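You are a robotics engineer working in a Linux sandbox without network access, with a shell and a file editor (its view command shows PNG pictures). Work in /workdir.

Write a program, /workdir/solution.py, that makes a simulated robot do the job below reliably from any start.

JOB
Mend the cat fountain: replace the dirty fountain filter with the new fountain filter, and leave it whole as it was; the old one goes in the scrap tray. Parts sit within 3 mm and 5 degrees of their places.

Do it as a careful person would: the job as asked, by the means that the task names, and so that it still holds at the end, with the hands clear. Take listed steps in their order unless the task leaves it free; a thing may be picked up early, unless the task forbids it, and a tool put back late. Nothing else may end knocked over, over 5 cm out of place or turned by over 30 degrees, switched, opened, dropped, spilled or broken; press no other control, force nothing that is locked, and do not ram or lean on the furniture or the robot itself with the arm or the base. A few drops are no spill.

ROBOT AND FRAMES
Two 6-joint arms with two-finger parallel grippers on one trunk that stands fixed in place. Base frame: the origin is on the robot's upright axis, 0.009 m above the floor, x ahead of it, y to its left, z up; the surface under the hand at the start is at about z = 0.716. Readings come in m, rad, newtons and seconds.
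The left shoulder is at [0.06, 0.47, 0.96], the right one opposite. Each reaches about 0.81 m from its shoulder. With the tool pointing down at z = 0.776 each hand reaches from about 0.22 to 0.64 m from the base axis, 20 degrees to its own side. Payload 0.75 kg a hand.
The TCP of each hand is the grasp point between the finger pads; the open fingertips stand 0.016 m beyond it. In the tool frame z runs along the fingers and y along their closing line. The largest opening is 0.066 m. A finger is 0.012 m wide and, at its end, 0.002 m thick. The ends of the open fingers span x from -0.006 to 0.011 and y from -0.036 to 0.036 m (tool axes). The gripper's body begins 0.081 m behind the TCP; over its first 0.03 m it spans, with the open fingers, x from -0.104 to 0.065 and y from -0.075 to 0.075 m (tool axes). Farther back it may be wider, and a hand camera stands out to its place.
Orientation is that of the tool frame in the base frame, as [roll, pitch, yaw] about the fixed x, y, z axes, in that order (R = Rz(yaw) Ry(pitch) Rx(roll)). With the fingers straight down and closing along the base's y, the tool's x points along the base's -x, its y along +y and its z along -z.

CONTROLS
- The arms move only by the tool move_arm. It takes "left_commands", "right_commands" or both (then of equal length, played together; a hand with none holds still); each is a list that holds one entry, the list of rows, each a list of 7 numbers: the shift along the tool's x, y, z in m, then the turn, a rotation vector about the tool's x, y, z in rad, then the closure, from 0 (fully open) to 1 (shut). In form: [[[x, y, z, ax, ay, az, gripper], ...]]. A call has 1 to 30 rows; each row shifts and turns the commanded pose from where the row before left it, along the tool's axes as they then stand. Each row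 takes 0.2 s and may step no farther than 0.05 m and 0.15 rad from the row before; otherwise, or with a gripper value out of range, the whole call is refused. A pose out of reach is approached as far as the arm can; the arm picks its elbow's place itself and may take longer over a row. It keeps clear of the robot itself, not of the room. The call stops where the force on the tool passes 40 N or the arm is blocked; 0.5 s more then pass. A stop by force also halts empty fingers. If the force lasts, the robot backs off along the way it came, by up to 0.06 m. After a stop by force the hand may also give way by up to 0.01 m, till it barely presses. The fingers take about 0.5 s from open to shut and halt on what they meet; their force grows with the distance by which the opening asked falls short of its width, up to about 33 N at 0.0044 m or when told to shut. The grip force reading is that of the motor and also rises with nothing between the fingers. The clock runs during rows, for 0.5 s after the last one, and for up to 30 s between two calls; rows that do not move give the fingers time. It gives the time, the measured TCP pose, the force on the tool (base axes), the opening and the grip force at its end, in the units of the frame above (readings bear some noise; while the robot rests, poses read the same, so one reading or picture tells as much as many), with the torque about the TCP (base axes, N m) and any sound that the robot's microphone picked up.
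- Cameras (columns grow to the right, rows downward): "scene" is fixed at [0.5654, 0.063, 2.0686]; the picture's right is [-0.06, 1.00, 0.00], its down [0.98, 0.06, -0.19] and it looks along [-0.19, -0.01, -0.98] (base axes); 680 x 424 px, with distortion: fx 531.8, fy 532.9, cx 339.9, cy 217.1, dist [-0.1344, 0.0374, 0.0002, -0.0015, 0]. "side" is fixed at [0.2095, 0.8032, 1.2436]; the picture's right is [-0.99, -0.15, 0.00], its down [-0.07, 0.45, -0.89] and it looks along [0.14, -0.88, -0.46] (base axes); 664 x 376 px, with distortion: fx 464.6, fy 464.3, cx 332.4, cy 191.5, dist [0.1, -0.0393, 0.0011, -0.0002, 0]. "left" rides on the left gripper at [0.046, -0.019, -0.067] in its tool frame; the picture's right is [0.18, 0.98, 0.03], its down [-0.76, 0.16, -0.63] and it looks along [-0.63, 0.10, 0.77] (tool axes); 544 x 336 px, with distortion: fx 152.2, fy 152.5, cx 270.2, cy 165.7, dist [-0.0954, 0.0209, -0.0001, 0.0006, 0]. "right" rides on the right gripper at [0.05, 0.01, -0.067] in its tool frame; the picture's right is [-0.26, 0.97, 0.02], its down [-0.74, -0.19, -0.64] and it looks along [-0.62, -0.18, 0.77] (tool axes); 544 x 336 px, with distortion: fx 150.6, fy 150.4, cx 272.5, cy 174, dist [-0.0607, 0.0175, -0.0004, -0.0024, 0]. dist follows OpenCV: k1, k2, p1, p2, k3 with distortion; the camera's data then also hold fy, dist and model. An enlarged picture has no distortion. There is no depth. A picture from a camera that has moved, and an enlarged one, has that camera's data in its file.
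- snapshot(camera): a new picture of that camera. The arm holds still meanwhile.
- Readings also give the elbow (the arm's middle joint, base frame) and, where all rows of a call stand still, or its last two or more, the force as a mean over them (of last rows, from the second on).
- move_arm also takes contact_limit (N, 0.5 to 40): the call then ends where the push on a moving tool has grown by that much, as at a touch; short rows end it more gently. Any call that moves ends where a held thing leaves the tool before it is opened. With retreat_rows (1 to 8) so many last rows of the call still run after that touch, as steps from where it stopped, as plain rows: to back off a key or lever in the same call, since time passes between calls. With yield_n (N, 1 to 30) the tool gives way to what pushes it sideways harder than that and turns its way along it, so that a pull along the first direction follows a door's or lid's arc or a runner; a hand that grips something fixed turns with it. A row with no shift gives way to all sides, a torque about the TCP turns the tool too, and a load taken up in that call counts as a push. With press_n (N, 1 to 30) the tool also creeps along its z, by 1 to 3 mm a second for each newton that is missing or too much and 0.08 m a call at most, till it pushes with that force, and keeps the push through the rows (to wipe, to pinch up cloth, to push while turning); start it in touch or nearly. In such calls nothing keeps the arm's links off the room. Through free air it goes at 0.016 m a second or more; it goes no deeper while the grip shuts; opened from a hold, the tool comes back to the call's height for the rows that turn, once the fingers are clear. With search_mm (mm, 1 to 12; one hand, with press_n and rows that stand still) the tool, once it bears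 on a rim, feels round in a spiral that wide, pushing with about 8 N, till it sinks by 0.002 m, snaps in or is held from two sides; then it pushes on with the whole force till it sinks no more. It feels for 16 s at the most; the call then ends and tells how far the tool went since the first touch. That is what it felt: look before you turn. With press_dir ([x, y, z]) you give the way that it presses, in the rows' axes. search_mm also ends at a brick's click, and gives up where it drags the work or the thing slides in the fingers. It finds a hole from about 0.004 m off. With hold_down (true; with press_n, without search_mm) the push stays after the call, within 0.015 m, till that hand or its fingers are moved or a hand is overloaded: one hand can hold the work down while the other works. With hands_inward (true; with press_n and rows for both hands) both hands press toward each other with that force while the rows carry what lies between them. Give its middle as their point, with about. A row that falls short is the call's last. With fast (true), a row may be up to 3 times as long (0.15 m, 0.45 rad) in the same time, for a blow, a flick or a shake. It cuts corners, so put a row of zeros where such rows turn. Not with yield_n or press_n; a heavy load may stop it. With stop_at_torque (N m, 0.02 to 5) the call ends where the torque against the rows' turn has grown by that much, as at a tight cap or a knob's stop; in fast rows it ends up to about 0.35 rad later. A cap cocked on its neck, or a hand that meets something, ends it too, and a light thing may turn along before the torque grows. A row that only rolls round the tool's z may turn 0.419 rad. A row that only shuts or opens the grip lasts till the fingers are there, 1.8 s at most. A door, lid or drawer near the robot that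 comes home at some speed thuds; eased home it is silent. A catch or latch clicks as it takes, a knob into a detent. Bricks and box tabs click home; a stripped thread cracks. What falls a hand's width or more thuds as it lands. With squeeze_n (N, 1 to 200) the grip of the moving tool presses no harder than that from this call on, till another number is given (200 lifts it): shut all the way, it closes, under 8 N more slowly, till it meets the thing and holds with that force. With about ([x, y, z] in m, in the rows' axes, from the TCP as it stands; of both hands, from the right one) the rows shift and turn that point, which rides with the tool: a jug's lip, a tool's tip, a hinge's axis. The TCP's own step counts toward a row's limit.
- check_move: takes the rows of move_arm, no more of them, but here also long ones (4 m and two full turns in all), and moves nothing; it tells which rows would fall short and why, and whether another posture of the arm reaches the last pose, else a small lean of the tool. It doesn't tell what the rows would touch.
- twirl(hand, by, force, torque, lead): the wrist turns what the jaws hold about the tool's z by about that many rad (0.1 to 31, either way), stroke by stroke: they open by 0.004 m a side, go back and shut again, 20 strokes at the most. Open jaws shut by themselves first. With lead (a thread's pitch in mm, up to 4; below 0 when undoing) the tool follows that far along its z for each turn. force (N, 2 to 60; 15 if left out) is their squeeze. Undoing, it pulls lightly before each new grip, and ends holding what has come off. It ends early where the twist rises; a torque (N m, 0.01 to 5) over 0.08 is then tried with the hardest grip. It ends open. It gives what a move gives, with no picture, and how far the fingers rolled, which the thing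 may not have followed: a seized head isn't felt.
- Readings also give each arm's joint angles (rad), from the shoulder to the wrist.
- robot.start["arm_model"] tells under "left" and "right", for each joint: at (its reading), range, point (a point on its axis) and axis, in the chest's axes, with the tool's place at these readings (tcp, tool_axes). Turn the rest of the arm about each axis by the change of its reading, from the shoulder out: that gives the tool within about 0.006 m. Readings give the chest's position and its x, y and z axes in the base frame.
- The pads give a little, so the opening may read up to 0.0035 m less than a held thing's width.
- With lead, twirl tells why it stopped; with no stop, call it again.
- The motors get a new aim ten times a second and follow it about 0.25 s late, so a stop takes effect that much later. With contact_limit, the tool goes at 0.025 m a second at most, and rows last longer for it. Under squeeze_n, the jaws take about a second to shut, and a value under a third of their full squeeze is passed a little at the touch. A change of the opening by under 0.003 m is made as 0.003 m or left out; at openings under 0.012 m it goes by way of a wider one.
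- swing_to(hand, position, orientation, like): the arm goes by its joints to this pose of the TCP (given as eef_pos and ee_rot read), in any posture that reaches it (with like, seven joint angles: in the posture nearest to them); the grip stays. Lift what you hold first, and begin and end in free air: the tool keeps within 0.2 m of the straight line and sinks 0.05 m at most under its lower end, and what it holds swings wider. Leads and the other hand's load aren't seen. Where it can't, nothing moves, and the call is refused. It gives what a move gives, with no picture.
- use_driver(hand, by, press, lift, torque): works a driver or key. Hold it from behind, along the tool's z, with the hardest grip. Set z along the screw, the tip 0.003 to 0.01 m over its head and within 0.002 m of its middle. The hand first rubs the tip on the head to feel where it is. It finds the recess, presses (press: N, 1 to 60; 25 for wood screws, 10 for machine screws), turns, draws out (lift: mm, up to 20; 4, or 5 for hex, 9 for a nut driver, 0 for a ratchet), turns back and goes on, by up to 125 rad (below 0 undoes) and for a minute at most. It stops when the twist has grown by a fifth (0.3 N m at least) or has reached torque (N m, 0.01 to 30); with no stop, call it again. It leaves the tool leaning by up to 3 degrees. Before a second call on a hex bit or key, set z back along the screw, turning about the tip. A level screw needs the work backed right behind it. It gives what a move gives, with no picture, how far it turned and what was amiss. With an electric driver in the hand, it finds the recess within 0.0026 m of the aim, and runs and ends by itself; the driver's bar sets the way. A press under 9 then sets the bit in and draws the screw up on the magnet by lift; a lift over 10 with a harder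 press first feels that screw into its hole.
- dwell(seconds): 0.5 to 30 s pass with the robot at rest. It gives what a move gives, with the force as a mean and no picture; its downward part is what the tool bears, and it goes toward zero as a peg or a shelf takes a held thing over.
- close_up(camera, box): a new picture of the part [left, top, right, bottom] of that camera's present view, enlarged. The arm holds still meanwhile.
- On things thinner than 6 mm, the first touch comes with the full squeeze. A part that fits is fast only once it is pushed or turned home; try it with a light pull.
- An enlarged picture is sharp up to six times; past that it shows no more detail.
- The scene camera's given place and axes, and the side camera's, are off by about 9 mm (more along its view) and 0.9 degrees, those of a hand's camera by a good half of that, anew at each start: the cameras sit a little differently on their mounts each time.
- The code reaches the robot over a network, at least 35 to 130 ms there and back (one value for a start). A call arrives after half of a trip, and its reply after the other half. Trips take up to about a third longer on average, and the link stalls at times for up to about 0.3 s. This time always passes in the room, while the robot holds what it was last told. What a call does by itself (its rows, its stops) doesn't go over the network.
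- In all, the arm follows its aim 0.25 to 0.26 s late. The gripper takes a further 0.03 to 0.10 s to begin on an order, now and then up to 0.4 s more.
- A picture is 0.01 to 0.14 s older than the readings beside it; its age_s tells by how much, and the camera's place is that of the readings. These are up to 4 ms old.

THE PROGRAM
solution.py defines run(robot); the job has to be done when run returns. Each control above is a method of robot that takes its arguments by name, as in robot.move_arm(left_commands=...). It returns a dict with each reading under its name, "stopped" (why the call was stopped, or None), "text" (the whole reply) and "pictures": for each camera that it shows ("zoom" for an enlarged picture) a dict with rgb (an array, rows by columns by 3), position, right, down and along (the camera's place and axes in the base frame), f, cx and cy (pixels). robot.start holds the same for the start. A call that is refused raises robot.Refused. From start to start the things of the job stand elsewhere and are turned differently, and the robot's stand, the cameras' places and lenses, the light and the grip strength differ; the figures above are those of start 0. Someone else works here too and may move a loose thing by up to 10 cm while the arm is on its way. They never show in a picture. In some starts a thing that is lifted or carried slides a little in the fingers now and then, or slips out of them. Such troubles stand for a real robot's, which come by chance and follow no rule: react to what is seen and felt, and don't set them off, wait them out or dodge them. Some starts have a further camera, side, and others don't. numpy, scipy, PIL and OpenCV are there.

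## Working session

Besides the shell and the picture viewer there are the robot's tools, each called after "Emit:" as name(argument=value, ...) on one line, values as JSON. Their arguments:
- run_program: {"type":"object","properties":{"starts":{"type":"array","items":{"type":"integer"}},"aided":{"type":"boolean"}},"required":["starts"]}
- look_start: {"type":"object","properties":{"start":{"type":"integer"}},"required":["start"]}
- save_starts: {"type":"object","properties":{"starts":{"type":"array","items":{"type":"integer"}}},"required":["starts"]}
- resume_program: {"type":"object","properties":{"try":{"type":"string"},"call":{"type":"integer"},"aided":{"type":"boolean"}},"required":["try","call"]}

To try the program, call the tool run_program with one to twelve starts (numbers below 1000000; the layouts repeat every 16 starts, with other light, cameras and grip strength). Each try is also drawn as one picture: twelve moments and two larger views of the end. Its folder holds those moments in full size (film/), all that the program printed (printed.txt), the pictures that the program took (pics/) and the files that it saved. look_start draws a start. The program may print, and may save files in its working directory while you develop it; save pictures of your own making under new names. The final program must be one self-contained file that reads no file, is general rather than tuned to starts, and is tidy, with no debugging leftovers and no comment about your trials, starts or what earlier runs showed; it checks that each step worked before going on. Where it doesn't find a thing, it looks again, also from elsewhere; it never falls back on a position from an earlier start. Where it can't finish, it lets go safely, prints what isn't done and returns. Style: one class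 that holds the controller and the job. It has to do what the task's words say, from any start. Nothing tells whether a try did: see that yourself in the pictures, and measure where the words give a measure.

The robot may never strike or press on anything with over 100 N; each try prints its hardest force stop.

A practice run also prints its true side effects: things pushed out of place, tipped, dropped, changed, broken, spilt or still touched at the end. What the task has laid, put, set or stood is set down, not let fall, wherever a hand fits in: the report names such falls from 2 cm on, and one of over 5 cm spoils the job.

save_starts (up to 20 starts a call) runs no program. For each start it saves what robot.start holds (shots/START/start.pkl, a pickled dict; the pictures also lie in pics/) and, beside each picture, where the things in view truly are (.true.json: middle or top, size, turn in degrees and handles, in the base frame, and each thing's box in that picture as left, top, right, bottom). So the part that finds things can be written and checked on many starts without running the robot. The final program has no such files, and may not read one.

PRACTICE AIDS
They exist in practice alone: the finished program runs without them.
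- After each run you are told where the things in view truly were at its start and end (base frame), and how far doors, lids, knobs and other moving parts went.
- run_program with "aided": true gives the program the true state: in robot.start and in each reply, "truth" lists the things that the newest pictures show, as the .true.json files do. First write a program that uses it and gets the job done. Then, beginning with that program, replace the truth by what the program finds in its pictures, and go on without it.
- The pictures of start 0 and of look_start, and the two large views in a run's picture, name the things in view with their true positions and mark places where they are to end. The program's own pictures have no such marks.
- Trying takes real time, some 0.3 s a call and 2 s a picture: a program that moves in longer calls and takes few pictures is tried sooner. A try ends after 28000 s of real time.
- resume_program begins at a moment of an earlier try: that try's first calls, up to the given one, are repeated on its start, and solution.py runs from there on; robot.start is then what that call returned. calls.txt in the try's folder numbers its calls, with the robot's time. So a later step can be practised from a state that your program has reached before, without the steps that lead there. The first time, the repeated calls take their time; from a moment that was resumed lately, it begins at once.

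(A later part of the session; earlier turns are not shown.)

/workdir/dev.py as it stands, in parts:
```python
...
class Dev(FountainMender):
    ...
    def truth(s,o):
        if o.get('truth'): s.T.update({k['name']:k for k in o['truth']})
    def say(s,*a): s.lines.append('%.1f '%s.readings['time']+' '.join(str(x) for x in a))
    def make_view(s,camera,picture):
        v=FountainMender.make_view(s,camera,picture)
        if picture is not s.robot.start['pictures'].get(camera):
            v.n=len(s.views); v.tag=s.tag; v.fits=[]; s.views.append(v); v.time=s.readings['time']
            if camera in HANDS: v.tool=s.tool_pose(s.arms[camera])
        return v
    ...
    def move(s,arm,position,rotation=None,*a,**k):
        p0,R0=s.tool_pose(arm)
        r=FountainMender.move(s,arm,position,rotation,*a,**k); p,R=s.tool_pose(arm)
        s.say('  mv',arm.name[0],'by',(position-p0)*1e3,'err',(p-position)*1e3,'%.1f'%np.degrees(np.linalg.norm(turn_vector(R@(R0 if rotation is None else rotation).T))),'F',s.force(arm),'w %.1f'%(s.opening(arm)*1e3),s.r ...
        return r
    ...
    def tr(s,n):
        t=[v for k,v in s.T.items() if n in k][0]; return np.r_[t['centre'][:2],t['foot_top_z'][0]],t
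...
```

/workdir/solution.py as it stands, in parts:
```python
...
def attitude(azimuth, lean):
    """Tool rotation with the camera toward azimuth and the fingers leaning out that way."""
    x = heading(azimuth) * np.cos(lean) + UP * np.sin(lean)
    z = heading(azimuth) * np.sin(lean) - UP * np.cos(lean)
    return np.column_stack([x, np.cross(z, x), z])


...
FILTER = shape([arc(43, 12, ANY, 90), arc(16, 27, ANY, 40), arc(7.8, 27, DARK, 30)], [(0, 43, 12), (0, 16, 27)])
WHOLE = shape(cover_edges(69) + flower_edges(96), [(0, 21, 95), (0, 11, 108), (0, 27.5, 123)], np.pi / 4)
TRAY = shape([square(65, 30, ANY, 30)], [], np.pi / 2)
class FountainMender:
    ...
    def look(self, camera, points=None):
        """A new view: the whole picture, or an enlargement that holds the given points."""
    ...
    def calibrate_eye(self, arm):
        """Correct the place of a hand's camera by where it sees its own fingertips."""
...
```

```bash
cd /workdir && cat dev.py e6.py show.py off.py mont.py
```

```text
# ---------------------------------------------------------------- development only
import pickle
np.set_printoptions(precision=1,suppress=True,linewidth=200)
class Dev(FountainMender):
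    def __init__(s,robot):
        s.views=[]; s.T={}; s.lines=[]; s.tag=''
        FountainMender.__init__(s,robot); s.truth(robot.start)
    def truth(s,o):
        if o.get('truth'): s.T.update({k['name']:k for k in o['truth']})
    def say(s,*a): s.lines.append('%.1f '%s.readings['time']+' '.join(str(x) for x in a))
    def make_view(s,camera,picture):
        v=FountainMender.make_view(s,camera,picture)
        if picture is not s.robot.start['pictures'].get(camera):
            v.n=len(s.views); v.tag=s.tag; v.fits=[]; s.views.append(v); v.time=s.readings['time']
            if camera in HANDS: v.tool=s.tool_pose(s.arms[camera])
        return v
    def fit(s,view,form,pose,spread,reach):
        r=FountainMender.fit(s,view,form,pose,spread,reach)
        name=[k for k,v in globals().items() if v is form]
        if hasattr(view,'fits'): view.fits.append(Record(name=name[0] if name else '?',form=form,pose=pose,spread=spread,reach=reach,r=r))
        return r
    def move(s,arm,position,rotation=None,*a,**k):
        p0,R0=s.tool_pose(arm)
        r=FountainMender.move(s,arm,position,rotation,*a,**k); p,R=s.tool_pose(arm)
        s.say('  mv',arm.name[0],'by',(position-p0)*1e3,'err',(p-position)*1e3,'%.1f'%np.degrees(np.linalg.norm(turn_vector(R@(R0 if rotation is None else rotation).T))),'F',s.force(arm),'w %.1f'%(s.opening(arm)*1e3),s.readings['stopped'] or '')
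        return r
    def set_jaws(s,arm,o,*a,**k):
        p0=s.tool_pose(arm)[0]; r=FountainMender.set_jaws(s,arm,o,*a,**k)
        s.say('  jaws',arm.name[0],'w %.1f'%(s.opening(arm)*1e3),s.readings[arm.name+'_grasp_force'],'moved',(s.tool_pose(arm)[0]-p0)*1e3,'F',s.force(arm),s.readings['stopped'] or ''); return r
    def spy(s,P,r=0.06):
        cam='side' if 'side' in s.robot.start['pictures'] else 'scene'
        w=FountainMender.make_view(s,cam,s.robot.start['pictures'][cam]); u=s.project(w,P); h=r*w.f/np.linalg.norm(P-w.place); H,W=w.rgb.shape[:2]
        u=np.clip(u,[h,h],[W-h,H-h])
        o=s.robot.close_up(camera=cam,box=[int(u[0]-h),int(u[1]-h),int(u[0]+h),int(u[1]+h)]); s.truth(o); v=s.make_view(cam,o['pictures']['zoom']); v.tag='spy '+s.tag; return v
    def tr(s,n):
        t=[v for k,v in s.T.items() if n in k][0]; return np.r_[t['centre'][:2],t['foot_top_z'][0]],t
    def save(s):
        open('log.txt','w').write('\n'.join(s.lines)+'\n')
        for v in s.views: v.rgb=v.rgb.astype(np.uint8)
        pickle.dump(s.views,open('views.pkl','wb'))
def run(robot):
    s=Dev(robot)
    try: main(s)
    finally: s.save()
def main(s):
    for a in s.arms.values():
        s.calibrate_eye(a); s.move(a,np.r_[.27,a.shoulder[1]*1.1,1.06],attitude(np.pi,0))
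    C,t=s.tr('basin'); a,b=sorted(s.arms.values(),key=lambda a:apart(a.shoulder,C)); sg=np.sign(a.shoulder[1]); lean=np.radians(20)
    def att(P): return attitude(np.arctan2(*(P-a.shoulder)[1::-1])+.5*sg,lean)
    def see(form,c,R=np.eye(3),rad=.03):
        v=s.look(a.name,c+form.points*[1.2,1.2,1]); P=s.search(v,form,c,rad,(-.008,0,.008),1)
        r=s.fit(v,form,P[0],[.003,.003,.006,.06,.06,.1],.008)
        E=turn_onto(r.pose[1][:,2],UP); p=s.tool_pose(a)[0]; a.skew=E@a.skew; c2=p+E@(r.pose[0]-p)
        s.say('see',v.n,'%.2f'%r.support,(c2-c)*1e3,np.degrees(turn_vector(a.skew))); return c2
    def tell(n):
        s.spy(s.tool_pose(a)[0]); s.say(n,*[(k,v) for k,v in s.tr(n)[1].items() if k in('centre','yaw','tilt')],'basin',*[v for k,v in s.tr('basin')[1].items() if k in('centre','yaw','tilt')])
    R=att(C); s.swing(a,C+.22*UP,R,np.array([1,.4,1.5,.3,.8,2.4])); G=np.array([.003,0,.004]); c=C; h=.122
    s.say(s.joints(a))
    s.move(a,c+(h+.06)*UP-R@G,R); c=see(WHOLE,c)
    az=np.arctan2(*(C-b.shoulder)[1::-1])-.4*sg; Rb=attitude(az,.7); pb=c-.062*heading(az)+.079*UP-Rb@[0,0,.016]
    s.swing(b,pb+.1*UP-.04*heading(az),Rb,np.array([1,.4,1.5,.3,.8,2.4])); s.say(s.joints(b))
    a,b=b,a; cb=see(WHOLE,c); a,b=b,a; pb+=cb-c
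    s.set_jaws(b,.03); s.move(b,pb+.015*UP,Rb); s.move(b,pb+.003*UP,Rb,.04)
    for d in(0,.003,.008,.015,.025): s.move(b,pb-d*UP,Rb,.04,False)
    for d in(.02,0.0):
        s.move(a,c+(h+d)*UP-R@G,R,.05); c=see(WHOLE,c)
    s.move(a,c+h*UP-R@G,R); s.set_jaws(a,0); tell('flower'); p=s.tool_pose(a)[0]
    for d in np.arange(.005,.07,.005):
        if not s.move(a,p+d*UP,R,.04,False) or s.tool_pose(a)[0][2]>p[2]+.005: break
    s.say([l for l in s.readings['text'].split('\n') if not l.startswith(('right','chest','left'))])
    tell('flower'); s.look(a.name,c+WHOLE.points)
import sys
from off import *
V=pickle.load(open(sys.argv[1]+'/views.pkl','rb'))
sel=eval('np.r_['+sys.argv[2]+']') if len(sys.argv)>2 else range(len(V))
cols=int(sys.argv[3]) if len(sys.argv)>3 else 4; w=int(sys.argv[4]) if len(sys.argv)>4 else 400
ims=[]
for i in sel:
    if i>=len(V): continue
    v=V[i]; im=draw(v)
    if len(sys.argv)<=5:
        for f in v.fits: draw(v,f.form,f.r,im)
    cv2.putText(im,f'{v.n} {v.camera} {v.tag} '+' '.join('%.2f'%f.r.support for f in v.fits),(4,18),0,.6,(0,255,255),2); ims.append(im)
sheet(ims,cols,(w,int(w*.612)))
"""offline helpers"""
import glob,pickle,numpy as np,cv2,types
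np.set_printoptions(precision=2,suppress=True,linewidth=200)
src=''.join(open(f).read() for f in sorted(glob.glob('/workdir/src/[0-8]*.py')))
exec(compile(src,'main','exec'))
def draw(view,form=None,fit=None,im=None):
    if im is None: im=view.rgb[:,:,::-1].astype(np.uint8).copy()
    if fit is not None and hasattr(fit,'dbg'):
        pr,peak,clear,miss,tol=fit.dbg
        U=FountainMender.project(view,fit.pose[0]+form.points[pr.seen]@fit.pose[1].T)
        for u,c in zip(U,clear&(abs(miss)<1.3*tol)): cv2.circle(im,(int(u[0]*8),int(u[1]*8)),8,(0,200,0) if c else (0,0,255),-1,cv2.LINE_AA,3)
    return im
def sheet(ims,cols=3,size=(544,333),name='v/a.png'):
    ims=[cv2.resize(i,size,interpolation=cv2.INTER_AREA) for i in ims]
    while len(ims)%cols: ims.append(ims[0]*0)
    cv2.imwrite(name,np.vstack([np.hstack(ims[i:i+cols]) for i in range(0,len(ims),cols)]))
import sys
from PIL import Image, ImageDraw
import os
def mont(out, files, cols=2, scale=1.0):
    ims=[Image.open(f).convert('RGB') for f in files]
    w=int(max(i.size[0] for i in ims)*scale); h=int(max(i.size[1] for i in ims)*scale)
    W=Image.new('RGB',(w*cols,h*((len(ims)+cols-1)//cols)))
    for k,i in enumerate(ims):
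        i=i.resize((int(i.size[0]*scale),int(i.size[1]*scale)),Image.LANCZOS)
        ImageDraw.Draw(i).text((2,2),files[k][-34:],fill=(255,255,0))
        W.paste(i,((k%cols)*w,(k//cols)*h))
    W.save(out)
if __name__=='__main__':
    mont(sys.argv[1],sys.argv[4:],int(sys.argv[2]),float(sys.argv[3]))
```

View /workdir/start0/pics/000_side.png

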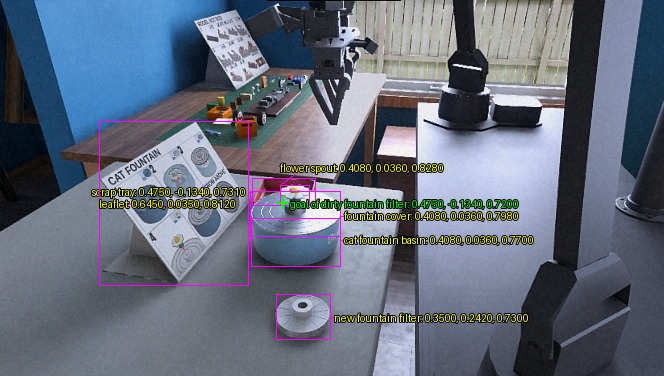

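```bash
cd /workdir && ls runs/009_start5 runs/009_start5/film; cat runs/009_start5/log.txt; cat runs/009_start1/log.txt; python -c "
import pickle
s=pickle.load(open('shots/0/start.pkl','rb'))
print(s.keys()); print(s['arm_model'])
"; ls shots/0 shots/0/pics; cat shots/0/pics/*scene.true.json
```

```text
runs/009_start5:
calls.txt
film
film.png
log.txt
pics
printed.txt
solution.py
views.pkl

runs/009_start5/film:
00_0s.png
01_9s.png
02_14s.png
03_14s.png
04_20s.png
05_26s.png
06_32s.png
07_38s.png
08_43s.png
09_43s.png
10_48s.png
11_48s.png
4.5   mv l by [-62.1 393.1  22.4] err [-0.1 -0.8  2.9] 1.4 F [-9.2 -3.5 -6.8] w 66.1 
9.2   mv r by [   0.3 -410.3  -15.8] err [ 0.2 -0.8  0.5] 1.4 F [-8.7  4.1 -7.1] w 66.1 
13.3 [ 1.1  0.5  1.3  2.9 -1.   0.6]
14.5   mv r by [ -3.4   2.2 -27.3] err [-0.4 -0.8 -2.6] 0.5 F [2.4 3.3 6.3] w 66.1 
14.5 see 2 0.96 [-3.1  0.5 -4.1] [2.2 1.2 0. ]
18.1 [ 1.3  0.2  2.   2.2 -0.5  1.4]
18.1 see 3 0.68 [ 2.7 -5.5 -0.5] [ 1.2 -0.   0. ]
20.0   jaws l w 30.0 0.1 moved [-0.5 -0.3 -0.3] F [-1.9 13.4  0.1] 
21.6   mv l by [ 35.6 -34.  -79.7] err [-4.5  2.7  7.1] 0.4 F [-4.8 12.5  7. ] w 30.0 
22.8   mv l by [  4.5  -2.7 -19.1] err [-4.2  2.2 20. ] 0.2 F [-1.9  3.   4.9] w 30.0 
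24.2   mv l by [  4.2  -2.2 -23. ] err [-4.6  1.2 24. ] 0.4 F [-2.9  3.7  5.8] w 30.0 
25.9   mv l by [  4.6  -1.2 -27. ] err [-5.1  0.6 26.6] 0.5 F [-3.5  5.8  4.7] w 30.0 
27.7   mv l by [  5.1  -0.6 -31.6] err [-6.1 -0.3 32.8] 1.0 F [-1.6  0.3  5.4] w 30.0 
29.5   mv l by [  6.1   0.3 -39.8] err [-5.7 -0.6 41.4] 1.2 F [-0.2 -3.6  5. ] w 30.0 
31.5   mv l by [  5.7   0.6 -51.4] err [-9.8 -2.5 50.6] 1.9 F [-1.1 -1.9  4.4] w 30.0 
33.3   mv r by [ -2.5   1.4 -40.9] err [-0.8  0.2 -1.2] 0.3 F [2.8 4.4 6.4] w 66.1 
33.3 see 4 0.93 [-0.2  0.2  0. ] [2.2 1.3 0. ]
34.8   mv r by [  0.6  -0.1 -18.8] err [-0.7  0.2 -0.5] 0.1 F [1.7 4.4 5.2] w 66.1 
34.8 see 5 0.92 [-0.4 -0.2 -0.1] [ 2.2  1.3 -0. ]
36.1   mv r by [ 0.3 -0.4  0.4] err [-0.2  0.5 -0.7] 0.2 F [10.5 18.6 -4.1] w 66.1 
37.8   jaws r w 53.2 28.8 moved [ 0.1 -0.2  0.2] F [ 5.5  8.3 -1.4] 
37.8 flower ('centre', [0.355, -0.015, 0.832]) ('yaw', -110.0) ('tilt', 0) basin [0.355, -0.015, 0.774] -110.0 0
39.0   mv r by [0. 0. 5.] err [-1.1 -1.7 -5.1] 0.9 F [-1.4 -4.4 -8.2] w 53.2 
40.3   mv r by [ 1.1  1.7 10.1] err [-1.8 -2.5 -9.6] 1.4 F [ -3.2  -5.4 -10.8] w 53.2 
41.5   mv r by [ 1.8  2.5 14.6] err [ -2.7  -4.4 -13.6] 2.0 F [ -4.2  -8.2 -13.5] w 53.2 
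42.9   mv r by [ 2.7  4.4 18.6] err [ -3.3  -5.1 -18.1] 2.5 F [ -2.7  -5.  -16.1] w 53.2 
44.3   mv r by [ 3.3  5.1 23.1] err [ -4.4  -5.8 -23. ] 2.8 F [ -0.5  -1.6 -22.7] w 53.2 
45.9   mv r by [ 4.4  5.8 28. ] err [ -4.5  -6.3 -26.1] 3.3 F [ -0.1  -1.  -24.7] w 53.2 
47.8   mv r by [ 4.5  6.3 31.1] err [ -4.5  -6.2 -28.9] 3.7 F [  0.6   1.2 -26.3] w 53.2 
47.8 ['time: 47.8']
47.8 flower ('centre', [0.35, -0.021, 0.837]) ('yaw', -110.0) ('tilt', 2) basin [0.35, -0.024, 0.779] -110.0 2
5.3   mv l by [-83.  488.4  89.8] err [-0.2  1.2  1.7] 1.8 F [-6.2 -3.4 -7.5] w 65.9 
7.9   mv r by [-130.3 -123.2   25. ] err [0.  0.9 3.9] 1.3 F [10.7 -1.2  5.3] w 65.9 
12.0 [ 0.8  0.3  1.6  2.9 -1.   0.7]
13.2   mv r by [ -2.3   2.8 -29.2] err [-0.4 -0.8 -0.9] 0.4 F [2.4 2.6 5.7] w 65.9 
13.2 see 2 0.83 [-1.6 -0.4 -1.9] [ 2.2 -0.3  0. ]
17.0 [ 1.2  0.7  1.3  2.6 -0.7  0.9]
17.0 see 3 0.81 [-4.2 -1.8  1. ] [1.7 1.2 0. ]
18.3   jaws l w 30.0 0.0 moved [-0.3 -0.3  0.1] F [-0.4 -1.2  2.8] 
19.9   mv l by [ 28.3 -29.  -72.9] err [-1.3 -2.1 -1.4] 0.3 F [-7.5 16.7  5.5] w 30.0 
21.1   mv l by [  1.3   2.1 -10.6] err [-0.8 -2.1  3.2] 0.7 F [-0.2 -3.1  8.5] w 30.0 
22.0   mv l by [ 0.8  2.1 -6.2] err [-0.1 -2.2  6.3] 0.9 F [-1.5 -1.7  8.6] w 29.7 
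23.3   mv l by [ 0.1  2.2 -9.3] err [-0.1 -2.3  9. ] 0.9 F [-5.5 10.3 10.5] w 30.0 
24.5   mv l by [  0.1   2.3 -14. ] err [ 1.2 -4.1 14.2] 1.5 F [-5.5  8.1 13.2] w 30.2 
25.8   mv l by [ -1.2   4.1 -21.2] err [ 2.  -4.7 20.7] 2.0 F [-5.6  7.8 17.3] w 30.2 
27.4   mv l by [ -2.    4.7 -30.7] err [  4.7 -10.1  30.9] 3.1 F [-8.8 19.1 20.4] w 30.5 
29.3   mv r by [ -1.    0.3 -40.6] err [ 0.5 -0.5  0.3] 0.3 F [-1.3 -3.2  6.5] w 65.6 
29.3 see 4 0.83 [-0.3  0.5  0.1] [ 2.8  0.1 -0. ]
30.8   mv r by [ -0.8   1.  -20.2] err [2.4 1.7 5.9] 1.4 F [ 4.3  0.2 12.1] w 65.9 
30.8 see 5 0.80 [ 0.3 -0.1 -0.1] [ 2.8  0.  -0. ]
32.0   mv r by [-2.  -1.8 -6. ] err [1.7 0.1 3.2] 1.9 F [6.9 5.4 9.6] w 65.9 
33.7   jaws r w 52.9 33.0 moved [-0.1  0.  -0.3] F [5.3 4.7 9.3] 
33.7 flower ('centre', [0.435, -0.15, 0.833]) ('yaw', -90.0) ('tilt', 0) basin [0.435, -0.15, 0.775] -90.0 0
34.7   mv r by [0. 0. 5.] err [-1.7 -2.4 -4.1] 2.2 F [ -6.1  -7.8 -17.1] w 52.9 
35.9   mv r by [1.7 2.4 9.1] err [-1.2 -2.4 -4.7] 1.3 F [ -1.2  -4.5 -10. ] w 52.9 
35.9 ['time: 35.9', 'heard: pop']
35.9 flower ('centre', [0.433, -0.153, 0.838]) ('yaw', -89.0) ('tilt', 2) basin [0.433, -0.153, 0.775] -92.0 0
dict_keys(['stopped', 'text', 'time', 'left_eef_pos', 'left_ee_rot', 'left_contact_force', 'left_torque', 'left_gripper_width', 'left_grasp_force', 'left_joint angles', 'left_elbow', 'right_eef_pos', 'right_ee_rot', 'right_contact_force', 'right_torque', 'right_gripper_width', 'right_grasp_force', 'right_joint angles', 'right_elbow', 'chest position', 'chest axes', 'pictures', 'arm_model'])
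{'left': {'at': [0.88506, 0.18169, 0.0, 1.40639, -0.00157, 1.56783, 0.88366], 'range': [[-3.05433, 3.05433], [-1.81514, 1.22173], [0.0, 0.0], [0.03491, 3.10669], [-3.05433, 3.05433], [-1.8326, 2.19911], [-3.05433, 3.05433]], 'point': [[0.06, 0.47, -0.048], [0.06, 0.47, 0.0], [0.06, 0.47, 0.0], [0.1314, 0.3827, 0.2843], [0.258, 0.2279, 0.2808], [0.3213, 0.1505, 0.2791], [0.3205, 0.1518, 0.1744]], 'axis': [[0.0, 0.0, -1.0], [0.774, 0.6332, 0.0], [0.0, 0.0, 0.0], [0.774, 0.6332, 0.0], [-0.6331, 0.7739, 0.0173], [0.774, 0.6332, 0.0015], [0.008, -0.0121, 0.9999]], 'slides': [False, False, False, False, False, False, False], 'tcp': [0.3198, 0.153, 0.0794], 'tool_axes': [[-1.0, 0.0007, 0.0072], [0.0008, 0.9999, 0.0121], [-0.0072, 0.0121, -0.9999]]}, 'right': {'at': [0.92642, 0.38851, 0.0, 1.20585, 0.00017, 1.56155, 0.92555], 'range': [[-3.05433, 3.05433], [-1.81514, 1.22173], [0.0, 0.0], [0.03491, 3.10669], [-3.05433, 3.05433], [-1.8326, 2.19911], [-3.05433, 3.05433]], 'point': [[0.06, -0.47, -0.0481], [0.06, -0.47, 0.0], [0.06, -0.47, 0.0], [0.1614, -0.3351, 0.2551], [0.2815, -0.1752, 0.2504], [0.3415, -0.0953, 0.248], [0.3406, -0.0965, 0.1433]], 'axis': [[0.0, 0.0, 1.0], [-0.7995, 0.6007, 0.0], [0.0, 0.0, 0.0], [-0.7995, 0.6007, 0.0], [0.6005, 0.7993, -0.0236], [-0.7995, 0.6007, 0.0002], [-0.0088, -0.0113, -0.9999]], 'slides': [False, False, False, False, False, False, False], 'tcp': [0.3399, -0.0975, 0.0483], 'tool_axes': [[-1.0, -0.0001, 0.008], [-0.0002, 0.9999, -0.0113], [-0.008, -0.0113, -0.9999]]}}
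shots/0:
pics
start.pkl

shots/0/pics:
000_left.json
000_left.png
000_left.true.json
000_right.json
000_right.png
000_right.true.json
000_scene.json
000_scene.png
000_scene.true.json
000_side.json
000_side.png
000_side.true.json
{"time_s": 0.0, "things": [{"name": "cat fountain basin", "centre": [0.408, 0.036, 0.77], "size": [0.172, 0.172, 0.107], "yaw": -103.0, "tilt": 0, "foot_top_z": [0.716, 0.823]}, {"name": "new fountain filter", "centre": [0.35, 0.242, 0.73], "size": [0.086, 0.086, 0.027], "yaw": 140.0, "tilt": 0, "foot_top_z": [0.716, 0.743], "box": [404, 228, 434, 261]}, {"name": "fountain cover", "centre": [0.408, 0.036, 0.798], "size": [0.176, 0.176, 0.026], "yaw": -103.0, "tilt": 0, "foot_top_z": [0.785, 0.811], "box": [299, 222, 372, 294]}, {"name": "flower spout", "centre": [0.408, 0.036, 0.828], "size": [0.055, 0.055, 0.032], "yaw": -103.0, "tilt": 0, "foot_top_z": [0.812, 0.844], "box": [323, 244, 347, 268]}, {"name": "scrap", "top": [0.475, -0.134, 0.72], "size": [0.124, 0.124], "yaw": -85.0}, {"name": "scrap tray", "centre": [0.475, -0.134, 0.731], "size": [0.13, 0.13, 0.03], "yaw": -85.0, "tilt": 0, "foot_top_z": [0.716, 0.746], "box": [239, 255, 292, 308]}, {"name": "leaflet", "centre": [0.645, 0.035, 0.812], "size": [0.3, 0.15, 0.192], "yaw": -95.0, "tilt": 0, "foot_top_z": [0.716, 0.908], "box": [254, 315, 393, 396]}]}
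```

View /workdir/runs/009_start5/film.png

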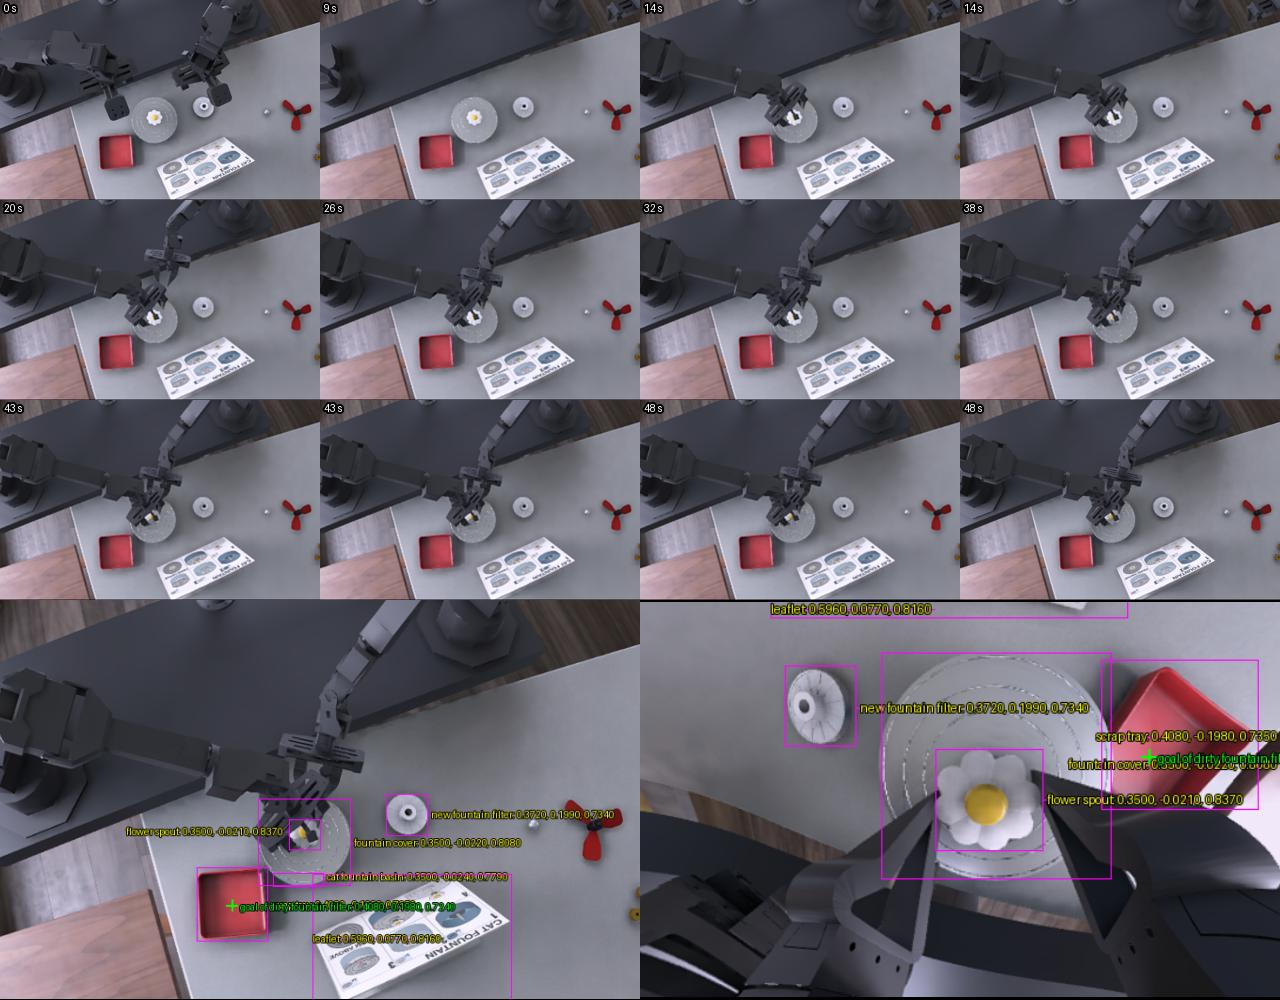

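```bash
cd /workdir && cat runs/009_start5/calls.txt | head -40; cat runs/009_start5/printed.txt; ls runs/009_start5/pics; python mont.py v/a.png 2 1.0 runs/009_start1/film/11*.png runs/009_start6/film/11*.png runs/009_start5/film/11*.png
```

```text
1 0.1 s close_up
2 4.5 s move_arm
3 4.6 s close_up
4 9.2 s move_arm
5 13.3 s swing_to
6 14.5 s move_arm
7 14.6 s close_up
8 18.1 s swing_to
9 18.2 s close_up
10 20.0 s move_arm
11 21.6 s move_arm
12 22.8 s move_arm
13 24.2 s move_arm
14 25.9 s move_arm
15 27.7 s move_arm
16 29.5 s move_arm
17 31.5 s move_arm
18 33.3 s move_arm
19 33.5 s close_up
20 34.8 s move_arm
21 34.9 s close_up
22 36.1 s move_arm
23 37.8 s move_arm
24 37.9 s close_up
25 39.0 s move_arm
26 40.3 s move_arm
27 41.5 s move_arm
28 42.9 s move_arm
29 44.3 s move_arm
30 45.9 s move_arm
31 47.8 s move_arm
32 47.9 s close_up
33 48.0 s close_up
000_left.json
000_left.png
000_right.json
000_right.png
000_scene.json
000_scene.png
000_side.json
000_side.png
001_zoom.json
001_zoom.png
003_zoom.json
003_zoom.png
009_zoom.json
009_zoom.png
011_zoom.json
011_zoom.png
024_zoom.json
024_zoom.png
026_zoom.json
026_zoom.png
030_zoom.json
030_zoom.png
039_zoom.json
039_zoom.png
041_zoom.json
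041_zoom.png
```

```bash
cd /workdir && cat e2.py; sed -n 1,60p base0.py | head -70; python - <<'E'
import pickle
L=pickle.load(open('runs/005_start16/log.pkl','rb'))
print(type(L),len(L))
for l in L: print(type(l), l.keys() if hasattr(l,'keys') else len(l), l.get('tag'), list(l.get('pictures',{}).keys()))
E
```

```text
def main(b):
    import builtins
    b.show=lambda *a:None
    for h,sg in (('left',1),('right',-1)):
        p,R=b.pose(h)
        b.zoomat(h,p+R@[0,0,0.005],0.045,tag='tips '+h)
    for h,sg in (('left',1),('right',-1)):
        b.go(h,[0.27,0.52*sg,1.06],att(np.pi,0))
    b.snap('scene')
    b.zoomat('scene',b.T['fountain cover']['centre'],0.12,'fountain')
import numpy as np, pickle, cv2
from scipy.spatial.transform import Rotation as Ro
np.set_printoptions(precision=4,suppress=True,linewidth=200)
def rv(v): return Ro.from_rotvec(v).as_matrix()
def lg(R): return Ro.from_matrix(R).as_rotvec()
def att(az,lean):
    """camera side (+x) toward az, fingers leaning toward az"""
    a=np.array([np.cos(az),np.sin(az),0]); up=np.array([0,0,1.])
    z=a*np.sin(lean)-up*np.cos(lean); x=a*np.cos(lean)+up*np.sin(lean)
    return np.column_stack([x,np.cross(z,x),z])
class B:
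    def __init__(s,robot):
        s.r=robot; s.o=dict(robot.start); s.log=[]
        s.cmd={h:s.pose(h) for h in('left','right')}; s.g={'left':0,'right':0}
        s.T={}
        s.note('start',robot.start)
    def note(s,tag,o):
        s.o.update(o)
        if 'truth' in o:
            t=o['truth']; t=t['things'] if isinstance(t,dict) else t
            s.T.update({k['name']:k for k in t})
        s.log.append(dict(tag=tag,o={k:v for k,v in s.o.items() if k not in('pictures','truth')},pics=o.get('pictures'),truth=o.get('truth'),cmd=dict(s.cmd)))
        return o
    def save(s): pickle.dump(s.log,open('log.pkl','wb'))
    def pose(s,h): return np.array(s.o[h+'_eef_pos']),Ro.from_euler('xyz',s.o[h+'_ee_rot']).as_matrix()
    def show(s,tag,h):
        p,R=s.pose(h); c,C=s.cmd[h]
        print(tag,'t',s.o['time'],'p',p,'err',np.round((p-c)*1e3,1),np.round(np.degrees(lg(R@C.T)),1),'F',s.o[h+'_contact_force'],'w',s.o[h+'_gripper_width'],s.o[h+'_grasp_force'],'q',s.o[h+'_joint angles'],s.o['stopped'])
    def go(s,h,p,R=None,step=0.03,tag='go',still=0,**kw):
        c,C=s.cmd[h]; R=C if R is None else R; p=np.array(p,float)
        w=lg(C.T@R); n=max(1,int(np.ceil(max(np.linalg.norm(p-c)/step,np.linalg.norm(w)/0.13))))
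        rows=[list((C@rv(w*i/n)).T@(p-c)/n)+list(w/n)+[s.g[h]] for i in range(n)]+[[0]*6+[s.g[h]]]*still
        for k in range(0,len(rows),30):
            o=s.r.move_arm(**{h+'_commands':[[[float(x) for x in r] for r in rows[k:k+30]]]},**kw)
        s.cmd[h]=(p,R); s.note(tag,o); s.show(tag,h); return o
    def by(s,h,d,**kw): return s.go(h,s.cmd[h][0]+d,**kw)
    def swing(s,h,p,R,**kw):
        o=s.r.swing_to(hand=h,position=[float(x) for x in p],orientation=[float(x) for x in Ro.from_matrix(R).as_euler('xyz')],**kw)
        s.cmd[h]=(np.array(p),R); s.note('swing',o); s.show('swing',h); return o
    def snap(s,c,tag='snap'): return s.note(tag,s.r.snapshot(camera=c))['pictures'][c]
    def zoom(s,c,box,tag='zoom'): return s.note(tag,s.r.close_up(camera=c,box=[int(b) for b in box]))['pictures']['zoom']
    def zoomat(s,cam,P,r,tag='zoom'):
        p=s.log[0]['pics'][cam]
        R=np.array([p['right'],p['down'],p['along']]); q=R@(np.array(P)-p['position'])
        K=np.array([[p['f'],0,p['cx']],[0,p['fy'],p['cy']],[0,0,1]])
        uv=cv2.projectPoints(q[None],np.zeros(3),np.zeros(3),K,np.array(p['dist']))[0].ravel(); h=r/q[2]*p['f']
        H,W=p['rgb'].shape[:2]
        return s.zoom(cam,[max(0,uv[0]-h),max(0,uv[1]-h),min(W,uv[0]+h),min(H,uv[1]+h)],tag)
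def run(robot):
    b=B(robot)
    try: main(b)
    finally: b.save()
<class 'list'> 7
<class 'dict'> dict_keys(['tag', 'o', 'pics', 'truth', 'cmd']) start []
<class 'dict'> dict_keys(['tag', 'o', 'pics', 'truth', 'cmd']) tips left []
<class 'dict'> dict_keys(['tag', 'o', 'pics', 'truth', 'cmd']) tips right []
<class 'dict'> dict_keys(['tag', 'o', 'pics', 'truth', 'cmd']) go []
<class 'dict'> dict_keys(['tag', 'o', 'pics', 'truth', 'cmd']) go []
<class 'dict'> dict_keys(['tag', 'o', 'pics', 'truth', 'cmd']) snap []
<class 'dict'> dict_keys(['tag', 'o', 'pics', 'truth', 'cmd']) fountain []
```

```bash
cd /workdir && cat > e7.py <<'E'
def main(s):
    for a in s.arms.values():
        sg=np.sign(a.shoulder[1])
        s.say(s.calibrate_eye(a)); s.move(a,np.r_[.27,sg*.52,1.08],attitude(np.pi-1.2*sg,-0.0))
    for c in s.robot.start['pictures']:
        o=s.robot.snapshot(camera=c); s.truth(o); s.make_view(c,o['pictures'][c])
    for n,f in(('basin',WHOLE),('new f',FILTER),('scrap tray',TRAY)):
        s.tag=n; s.look('scene',s.tr(n)[0]+f.points*[1.6,1.6,1])
    pickle.dump((s.T,s.robot.start),open('T.pkl','wb'))
E
cat src/*.py dev.py e7.py > solution.py
```

```text
(no output)
```

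Emit:
run_program(starts=[0,1,2,3,4,5,6,7,8,9,10,11], aided=true)

```text
start 0: the program ran to its end; ended at 10 s after 11 calls; force stops 0; side effects: none; picture: runs/010_start0/film.png
truly, at the start (base frame, m): cat fountain basin middle [0.408, 0.036, 0.77], turned -103.0 degrees; new fountain filter middle [0.35, 0.242, 0.73], turned 140.0 degrees; fountain cover middle [0.408, 0.036, 0.798], turned -103.0 degrees; flower spout middle [0.408, 0.036, 0.828], turned -103.0 degrees; scrap top [0.475, -0.134, 0.72], turned -85.0 degrees; scrap tray middle [0.475, -0.134, 0.731], turned -85.0 degrees; leaflet middle [0.645, 0.035, 0.812], turned -95.0 degrees
truly, at the end (base frame, m): cat fountain basin middle [0.408, 0.036, 0.77], turned -103.0 degrees; new fountain filter middle [0.35, 0.242, 0.73], turned 140.0 degrees; fountain cover middle [0.408, 0.036, 0.798], turned -103.0 degrees; flower spout middle [0.408, 0.036, 0.828], turned -103.0 degrees; scrap top [0.475, -0.134, 0.72], turned -85.0 degrees

start 1: the program ran to its end; ended at 10 s after 11 calls; force stops 0; side effects: none; picture: runs/010_start1/film.png
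truly, at the start (base frame, m): cat fountain basin middle [0.435, -0.15, 0.775], turned -90.0 degrees; new fountain filter middle [0.464, 0.003, 0.735], turned 97.0 degrees; fountain cover middle [0.435, -0.15, 0.804], turned -90.0 degrees; flower spout middle [0.435, -0.15, 0.833], turned -90.0 degrees; scrap top [0.356, -0.328, 0.725], turned -95.0 degrees; scrap tray middle [0.356, -0.328, 0.736], turned -95.0 degrees; leaflet middle [0.646, -0.291, 0.817], turned -87.0 degrees; nose cone middle [0.534, 0.346, 0.731], turned -94.0 degrees
truly, at the end (base frame, m): cat fountain basin middle [0.435, -0.15, 0.775], turned -90.0 degrees; new fountain filter middle [0.464, 0.003, 0.735], turned 97.0 degrees; fountain cover middle [0.435, -0.15, 0.804], turned -90.0 degrees; flower spout middle [0.435, -0.15, 0.833], turned -90.0 degrees; scrap top [0.356, -0.328, 0.725], turned -95.0 degrees; scrap tray middle [0.356, -0.328, 0.736], turned -95.0 degrees

start 2: the program ran to its end; ended at 10 s after 11 calls; force stops 0; side effects: none; picture: runs/010_start2/film.png
truly, at the start (base frame, m): cat fountain basin middle [0.389, 0.027, 0.781], turned -72.0 degrees; new fountain filter middle [0.312, 0.219, 0.741], turned 85.0 degrees; fountain cover middle [0.389, 0.027, 0.81], turned -72.0 degrees; flower spout middle [0.389, 0.027, 0.839], turned -72.0 degrees; scrap top [0.465, -0.217, 0.732], turned -102.0 degrees; scrap tray middle [0.465, -0.217, 0.743], turned -102.0 degrees; leaflet middle [0.599, 0.042, 0.823], turned -77.0 degrees
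truly, at the end (base frame, m): cat fountain basin middle [0.389, 0.027, 0.781], turned -72.0 degrees; new fountain filter middle [0.312, 0.219, 0.741], turned 85.0 degrees; fountain cover middle [0.389, 0.027, 0.81], turned -72.0 degrees; flower spout middle [0.389, 0.027, 0.839], turned -72.0 degrees; scrap top [0.465, -0.217, 0.732], turned -102.0 degrees; nose cone middle [0.542, 0.526, 0.737], turned -85.0 degrees

start 3: the program ran to its end; ended at 10 s after 11 calls; force stops 0; side effects: none; picture: runs/010_start3/film.png
truly, at the start (base frame, m): cat fountain basin middle [0.425, -0.001, 0.775], turned -115.0 degrees; new fountain filter middle [0.34, 0.19, 0.735], turned 67.0 degrees; fountain cover middle [0.425, -0.001, 0.803], turned -115.0 degrees; flower spout middle [0.425, -0.001, 0.833], turned -115.0 degrees; scrap top [0.389, -0.182, 0.725], turned -107.0 degrees; scrap tray middle [0.389, -0.182, 0.736], turned -107.0 degrees; leaflet middle [0.635, -0.027, 0.817], turned -103.0 degrees
truly, at the end (base frame, m): cat fountain basin middle [0.425, -0.001, 0.775], turned -115.0 degrees; new fountain filter middle [0.34, 0.19, 0.735], turned 67.0 degrees; fountain cover middle [0.425, -0.001, 0.803], turned -115.0 degrees; flower spout middle [0.425, -0.001, 0.833], turned -115.0 degrees; scrap top [0.389, -0.182, 0.725], turned -107.0 degrees

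start 4: the program ran to its end; ended at 10 s after 11 calls; force stops 0; side effects: none; picture: runs/010_start4/film.png
truly, at the start (base frame, m): cat fountain basin middle [0.424, -0.008, 0.777], turned -78.0 degrees; new fountain filter middle [0.289, 0.197, 0.737], turned 36.0 degrees; fountain cover middle [0.424, -0.008, 0.805], turned -78.0 degrees; flower spout middle [0.424, -0.008, 0.835], turned -78.0 degrees; scrap top [0.508, -0.181, 0.727], turned -87.0 degrees; scrap tray middle [0.508, -0.181, 0.738], turned -87.0 degrees
truly, at the end (base frame, m): cat fountain basin middle [0.424, -0.008, 0.777], turned -78.0 degrees; new fountain filter middle [0.289, 0.197, 0.737], turned 36.0 degrees; fountain cover middle [0.424, -0.008, 0.805], turned -78.0 degrees; flower spout middle [0.424, -0.008, 0.835], turned -78.0 degrees; scrap top [0.508, -0.181, 0.727], turned -87.0 degrees; nose cone middle [0.424, 0.52, 0.733], turned -106.0 degrees; three-vaned rotor middle [0.45, 0.655, 0.739], turned -64.0 degrees

start 5: the program ran to its end; ended at 10 s after 11 calls; force stops 0; side effects: none; picture: runs/010_start5/film.png
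truly, at the start (base frame, m): cat fountain basin middle [0.355, -0.015, 0.774], turned -110.0 degrees; new fountain filter middle [0.372, 0.199, 0.734], turned 22.0 degrees; fountain cover middle [0.355, -0.015, 0.802], turned -110.0 degrees; flower spout middle [0.355, -0.015, 0.832], turned -110.0 degrees; scrap top [0.408, -0.198, 0.724], turned -107.0 degrees; leaflet middle [0.596, 0.077, 0.816], turned -89.0 degrees; scrap tray middle [0.408, -0.198, 0.735], turned -107.0 degrees
truly, at the end (base frame, m): cat fountain basin middle [0.355, -0.015, 0.774], turned -110.0 degrees; new fountain filter middle [0.372, 0.199, 0.734], turned 22.0 degrees; fountain cover middle [0.355, -0.015, 0.802], turned -110.0 degrees; flower spout middle [0.355, -0.015, 0.832], turned -110.0 degrees; scrap top [0.408, -0.198, 0.724], turned -107.0 degrees; nose cone middle [0.496, 0.442, 0.73], turned -120.0 degrees

start 6: the program ran to its end; ended at 10 s after 11 calls; force stops 0; side effects: none; picture: runs/010_start6/film.png
truly, at the start (base frame, m): cat fountain basin middle [0.377, 0.204, 0.784], turned -74.0 degrees; new fountain filter middle [0.363, 0.378, 0.744], turned -143.0 degrees; fountain cover middle [0.377, 0.204, 0.813], turned -74.0 degrees; flower spout middle [0.377, 0.204, 0.842], turned -74.0 degrees; scrap top [0.447, 0.008, 0.735], turned -88.0 degrees; scrap tray middle [0.447, 0.008, 0.746], turned -88.0 degrees; leaflet middle [0.632, 0.331, 0.827], turned -51.0 degrees
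truly, at the end (base frame, m): cat fountain basin middle [0.377, 0.204, 0.784], turned -74.0 degrees; new fountain filter middle [0.363, 0.378, 0.744], turned -143.0 degrees; fountain cover middle [0.377, 0.204, 0.813], turned -74.0 degrees; flower spout middle [0.377, 0.204, 0.842], turned -74.0 degrees; scrap top [0.447, 0.008, 0.735], turned -88.0 degrees; nose cone middle [0.344, 0.676, 0.74], turned -29.0 degrees

start 7: the program ran to its end; ended at 10 s after 11 calls; force stops 0; side effects: none; picture: runs/010_start7/film.png
truly, at the start (base frame, m): cat fountain basin middle [0.365, -0.112, 0.772], turned -85.0 degrees; new fountain filter middle [0.429, 0.06, 0.732], turned -154.0 degrees; fountain cover middle [0.365, -0.112, 0.801], turned -85.0 degrees; flower spout middle [0.365, -0.112, 0.831], turned -85.0 degrees; scrap top [0.365, -0.321, 0.723], turned -111.0 degrees; scrap tray middle [0.365, -0.321, 0.734], turned -111.0 degrees; leaflet middle [0.676, -0.084, 0.815], turned -81.0 degrees; nose cone middle [0.578, 0.285, 0.728], turned -155.0 degrees
truly, at the end (base frame, m): cat fountain basin middle [0.365, -0.112, 0.772], turned -85.0 degrees; new fountain filter middle [0.429, 0.06, 0.732], turned -154.0 degrees; fountain cover middle [0.365, -0.112, 0.801], turned -85.0 degrees; flower spout middle [0.365, -0.112, 0.831], turned -85.0 degrees; scrap top [0.365, -0.321, 0.723], turned -111.0 degrees; scrap tray middle [0.365, -0.321, 0.734], turned -111.0 degrees

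start 8: the program ran to its end; ended at 10 s after 11 calls; force stops 0; side effects: none; picture: runs/010_start8/film.png
truly, at the start (base frame, m): cat fountain basin middle [0.409, -0.024, 0.784], turned -52.0 degrees; new fountain filter middle [0.314, 0.212, 0.744], turned -32.0 degrees; fountain cover middle [0.409, -0.024, 0.813], turned -52.0 degrees; flower spout middle [0.409, -0.024, 0.842], turned -52.0 degrees; scrap top [0.491, -0.197, 0.735], turned -70.0 degrees; scrap tray middle [0.491, -0.197, 0.746], turned -70.0 degrees; leaflet middle [0.728, 0.027, 0.827], turned -96.0 degrees; nose cone middle [0.491, 0.439, 0.74], turned -50.0 degrees
truly, at the end (base frame, m): cat fountain basin middle [0.409, -0.024, 0.784], turned -52.0 degrees; new fountain filter middle [0.314, 0.212, 0.744], turned -32.0 degrees; fountain cover middle [0.409, -0.024, 0.813], turned -52.0 degrees; flower spout middle [0.409, -0.024, 0.842], turned -52.0 degrees; scrap top [0.491, -0.197, 0.735], turned -70.0 degrees; three-vaned rotor middle [0.495, 0.597, 0.747], turned -140.0 degrees; nose cone middle [0.491, 0.439, 0.74], turned -50.0 degrees

start 9: the program ran to its end; ended at 10 s after 11 calls; force stops 0; side effects: none; picture: runs/010_start9/film.png
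truly, at the start (base frame, m): cat fountain basin middle [0.453, -0.004, 0.786], turned -104.0 degrees; new fountain filter middle [0.497, 0.264, 0.746], turned 140.0 degrees; fountain cover middle [0.453, -0.004, 0.815], turned -104.0 degrees; flower spout middle [0.453, -0.004, 0.844], turned -104.0 degrees; scrap top [0.555, -0.221, 0.737], turned -110.0 degrees; scrap tray middle [0.555, -0.221, 0.748], turned -110.0 degrees
truly, at the end (base frame, m): cat fountain basin middle [0.453, -0.004, 0.786], turned -104.0 degrees; new fountain filter middle [0.497, 0.264, 0.746], turned 140.0 degrees; fountain cover middle [0.453, -0.004, 0.815], turned -104.0 degrees; flower spout middle [0.453, -0.004, 0.844], turned -104.0 degrees; scrap top [0.555, -0.221, 0.737], turned -110.0 degrees

start 10: the program ran to its end; ended at 9 s after 11 calls; force stops 0; side effects: none; picture: runs/010_start10/film.png
truly, at the start (base frame, m): cat fountain basin middle [0.366, -0.008, 0.782], turned -96.0 degrees; new fountain filter middle [0.474, 0.215, 0.742], turned 104.0 degrees; fountain cover middle [0.366, -0.008, 0.811], turned -96.0 degrees; flower spout middle [0.366, -0.008, 0.84], turned -96.0 degrees; scrap top [0.508, -0.2, 0.733], turned -85.0 degrees; scrap tray middle [0.508, -0.2, 0.744], turned -85.0 degrees
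truly, at the end (base frame, m): cat fountain basin middle [0.366, -0.008, 0.782], turned -96.0 degrees; new fountain filter middle [0.474, 0.215, 0.742], turned 104.0 degrees; fountain cover middle [0.366, -0.008, 0.811], turned -96.0 degrees; flower spout middle [0.366, -0.008, 0.84], turned -96.0 degrees; scrap top [0.508, -0.2, 0.733], turned -85.0 degrees; nose cone middle [0.52, 0.47, 0.738], turned -61.0 degrees; three-vaned rotor middle [0.516, 0.657, 0.745], turned -48.0 degrees

start 11: the program ran to its end; ended at 10 s after 11 calls; force stops 0; side effects: none; picture: runs/010_start11/film.png
truly, at the start (base frame, m): cat fountain basin middle [0.424, -0.032, 0.77], turned -84.0 degrees; new fountain filter middle [0.379, 0.166, 0.73], turned -17.0 degrees; fountain cover middle [0.424, -0.032, 0.799], turned -84.0 degrees; flower spout middle [0.424, -0.032, 0.828], turned -84.0 degrees; scrap top [0.513, -0.237, 0.721], turned -97.0 degrees; leaflet middle [0.723, 0.089, 0.812], turned -55.0 degrees; scrap tray middle [0.513, -0.237, 0.732], turned -97.0 degrees; nose cone middle [0.511, 0.415, 0.726], turned -90.0 degrees
truly, at the end (base frame, m): cat fountain basin middle [0.424, -0.032, 0.77], turned -84.0 degrees; new fountain filter middle [0.379, 0.166, 0.73], turned -17.0 degrees; fountain cover middle [0.424, -0.032, 0.799], turned -84.0 degrees; flower spout middle [0.424, -0.032, 0.828], turned -84.0 degrees; scrap top [0.513, -0.237, 0.721], turned -97.0 degrees; three-vaned rotor middle [0.505, 0.643, 0.733], turned -138.0 degrees; nose cone middle [0.511, 0.415, 0.726], turned -90.0 degrees
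```

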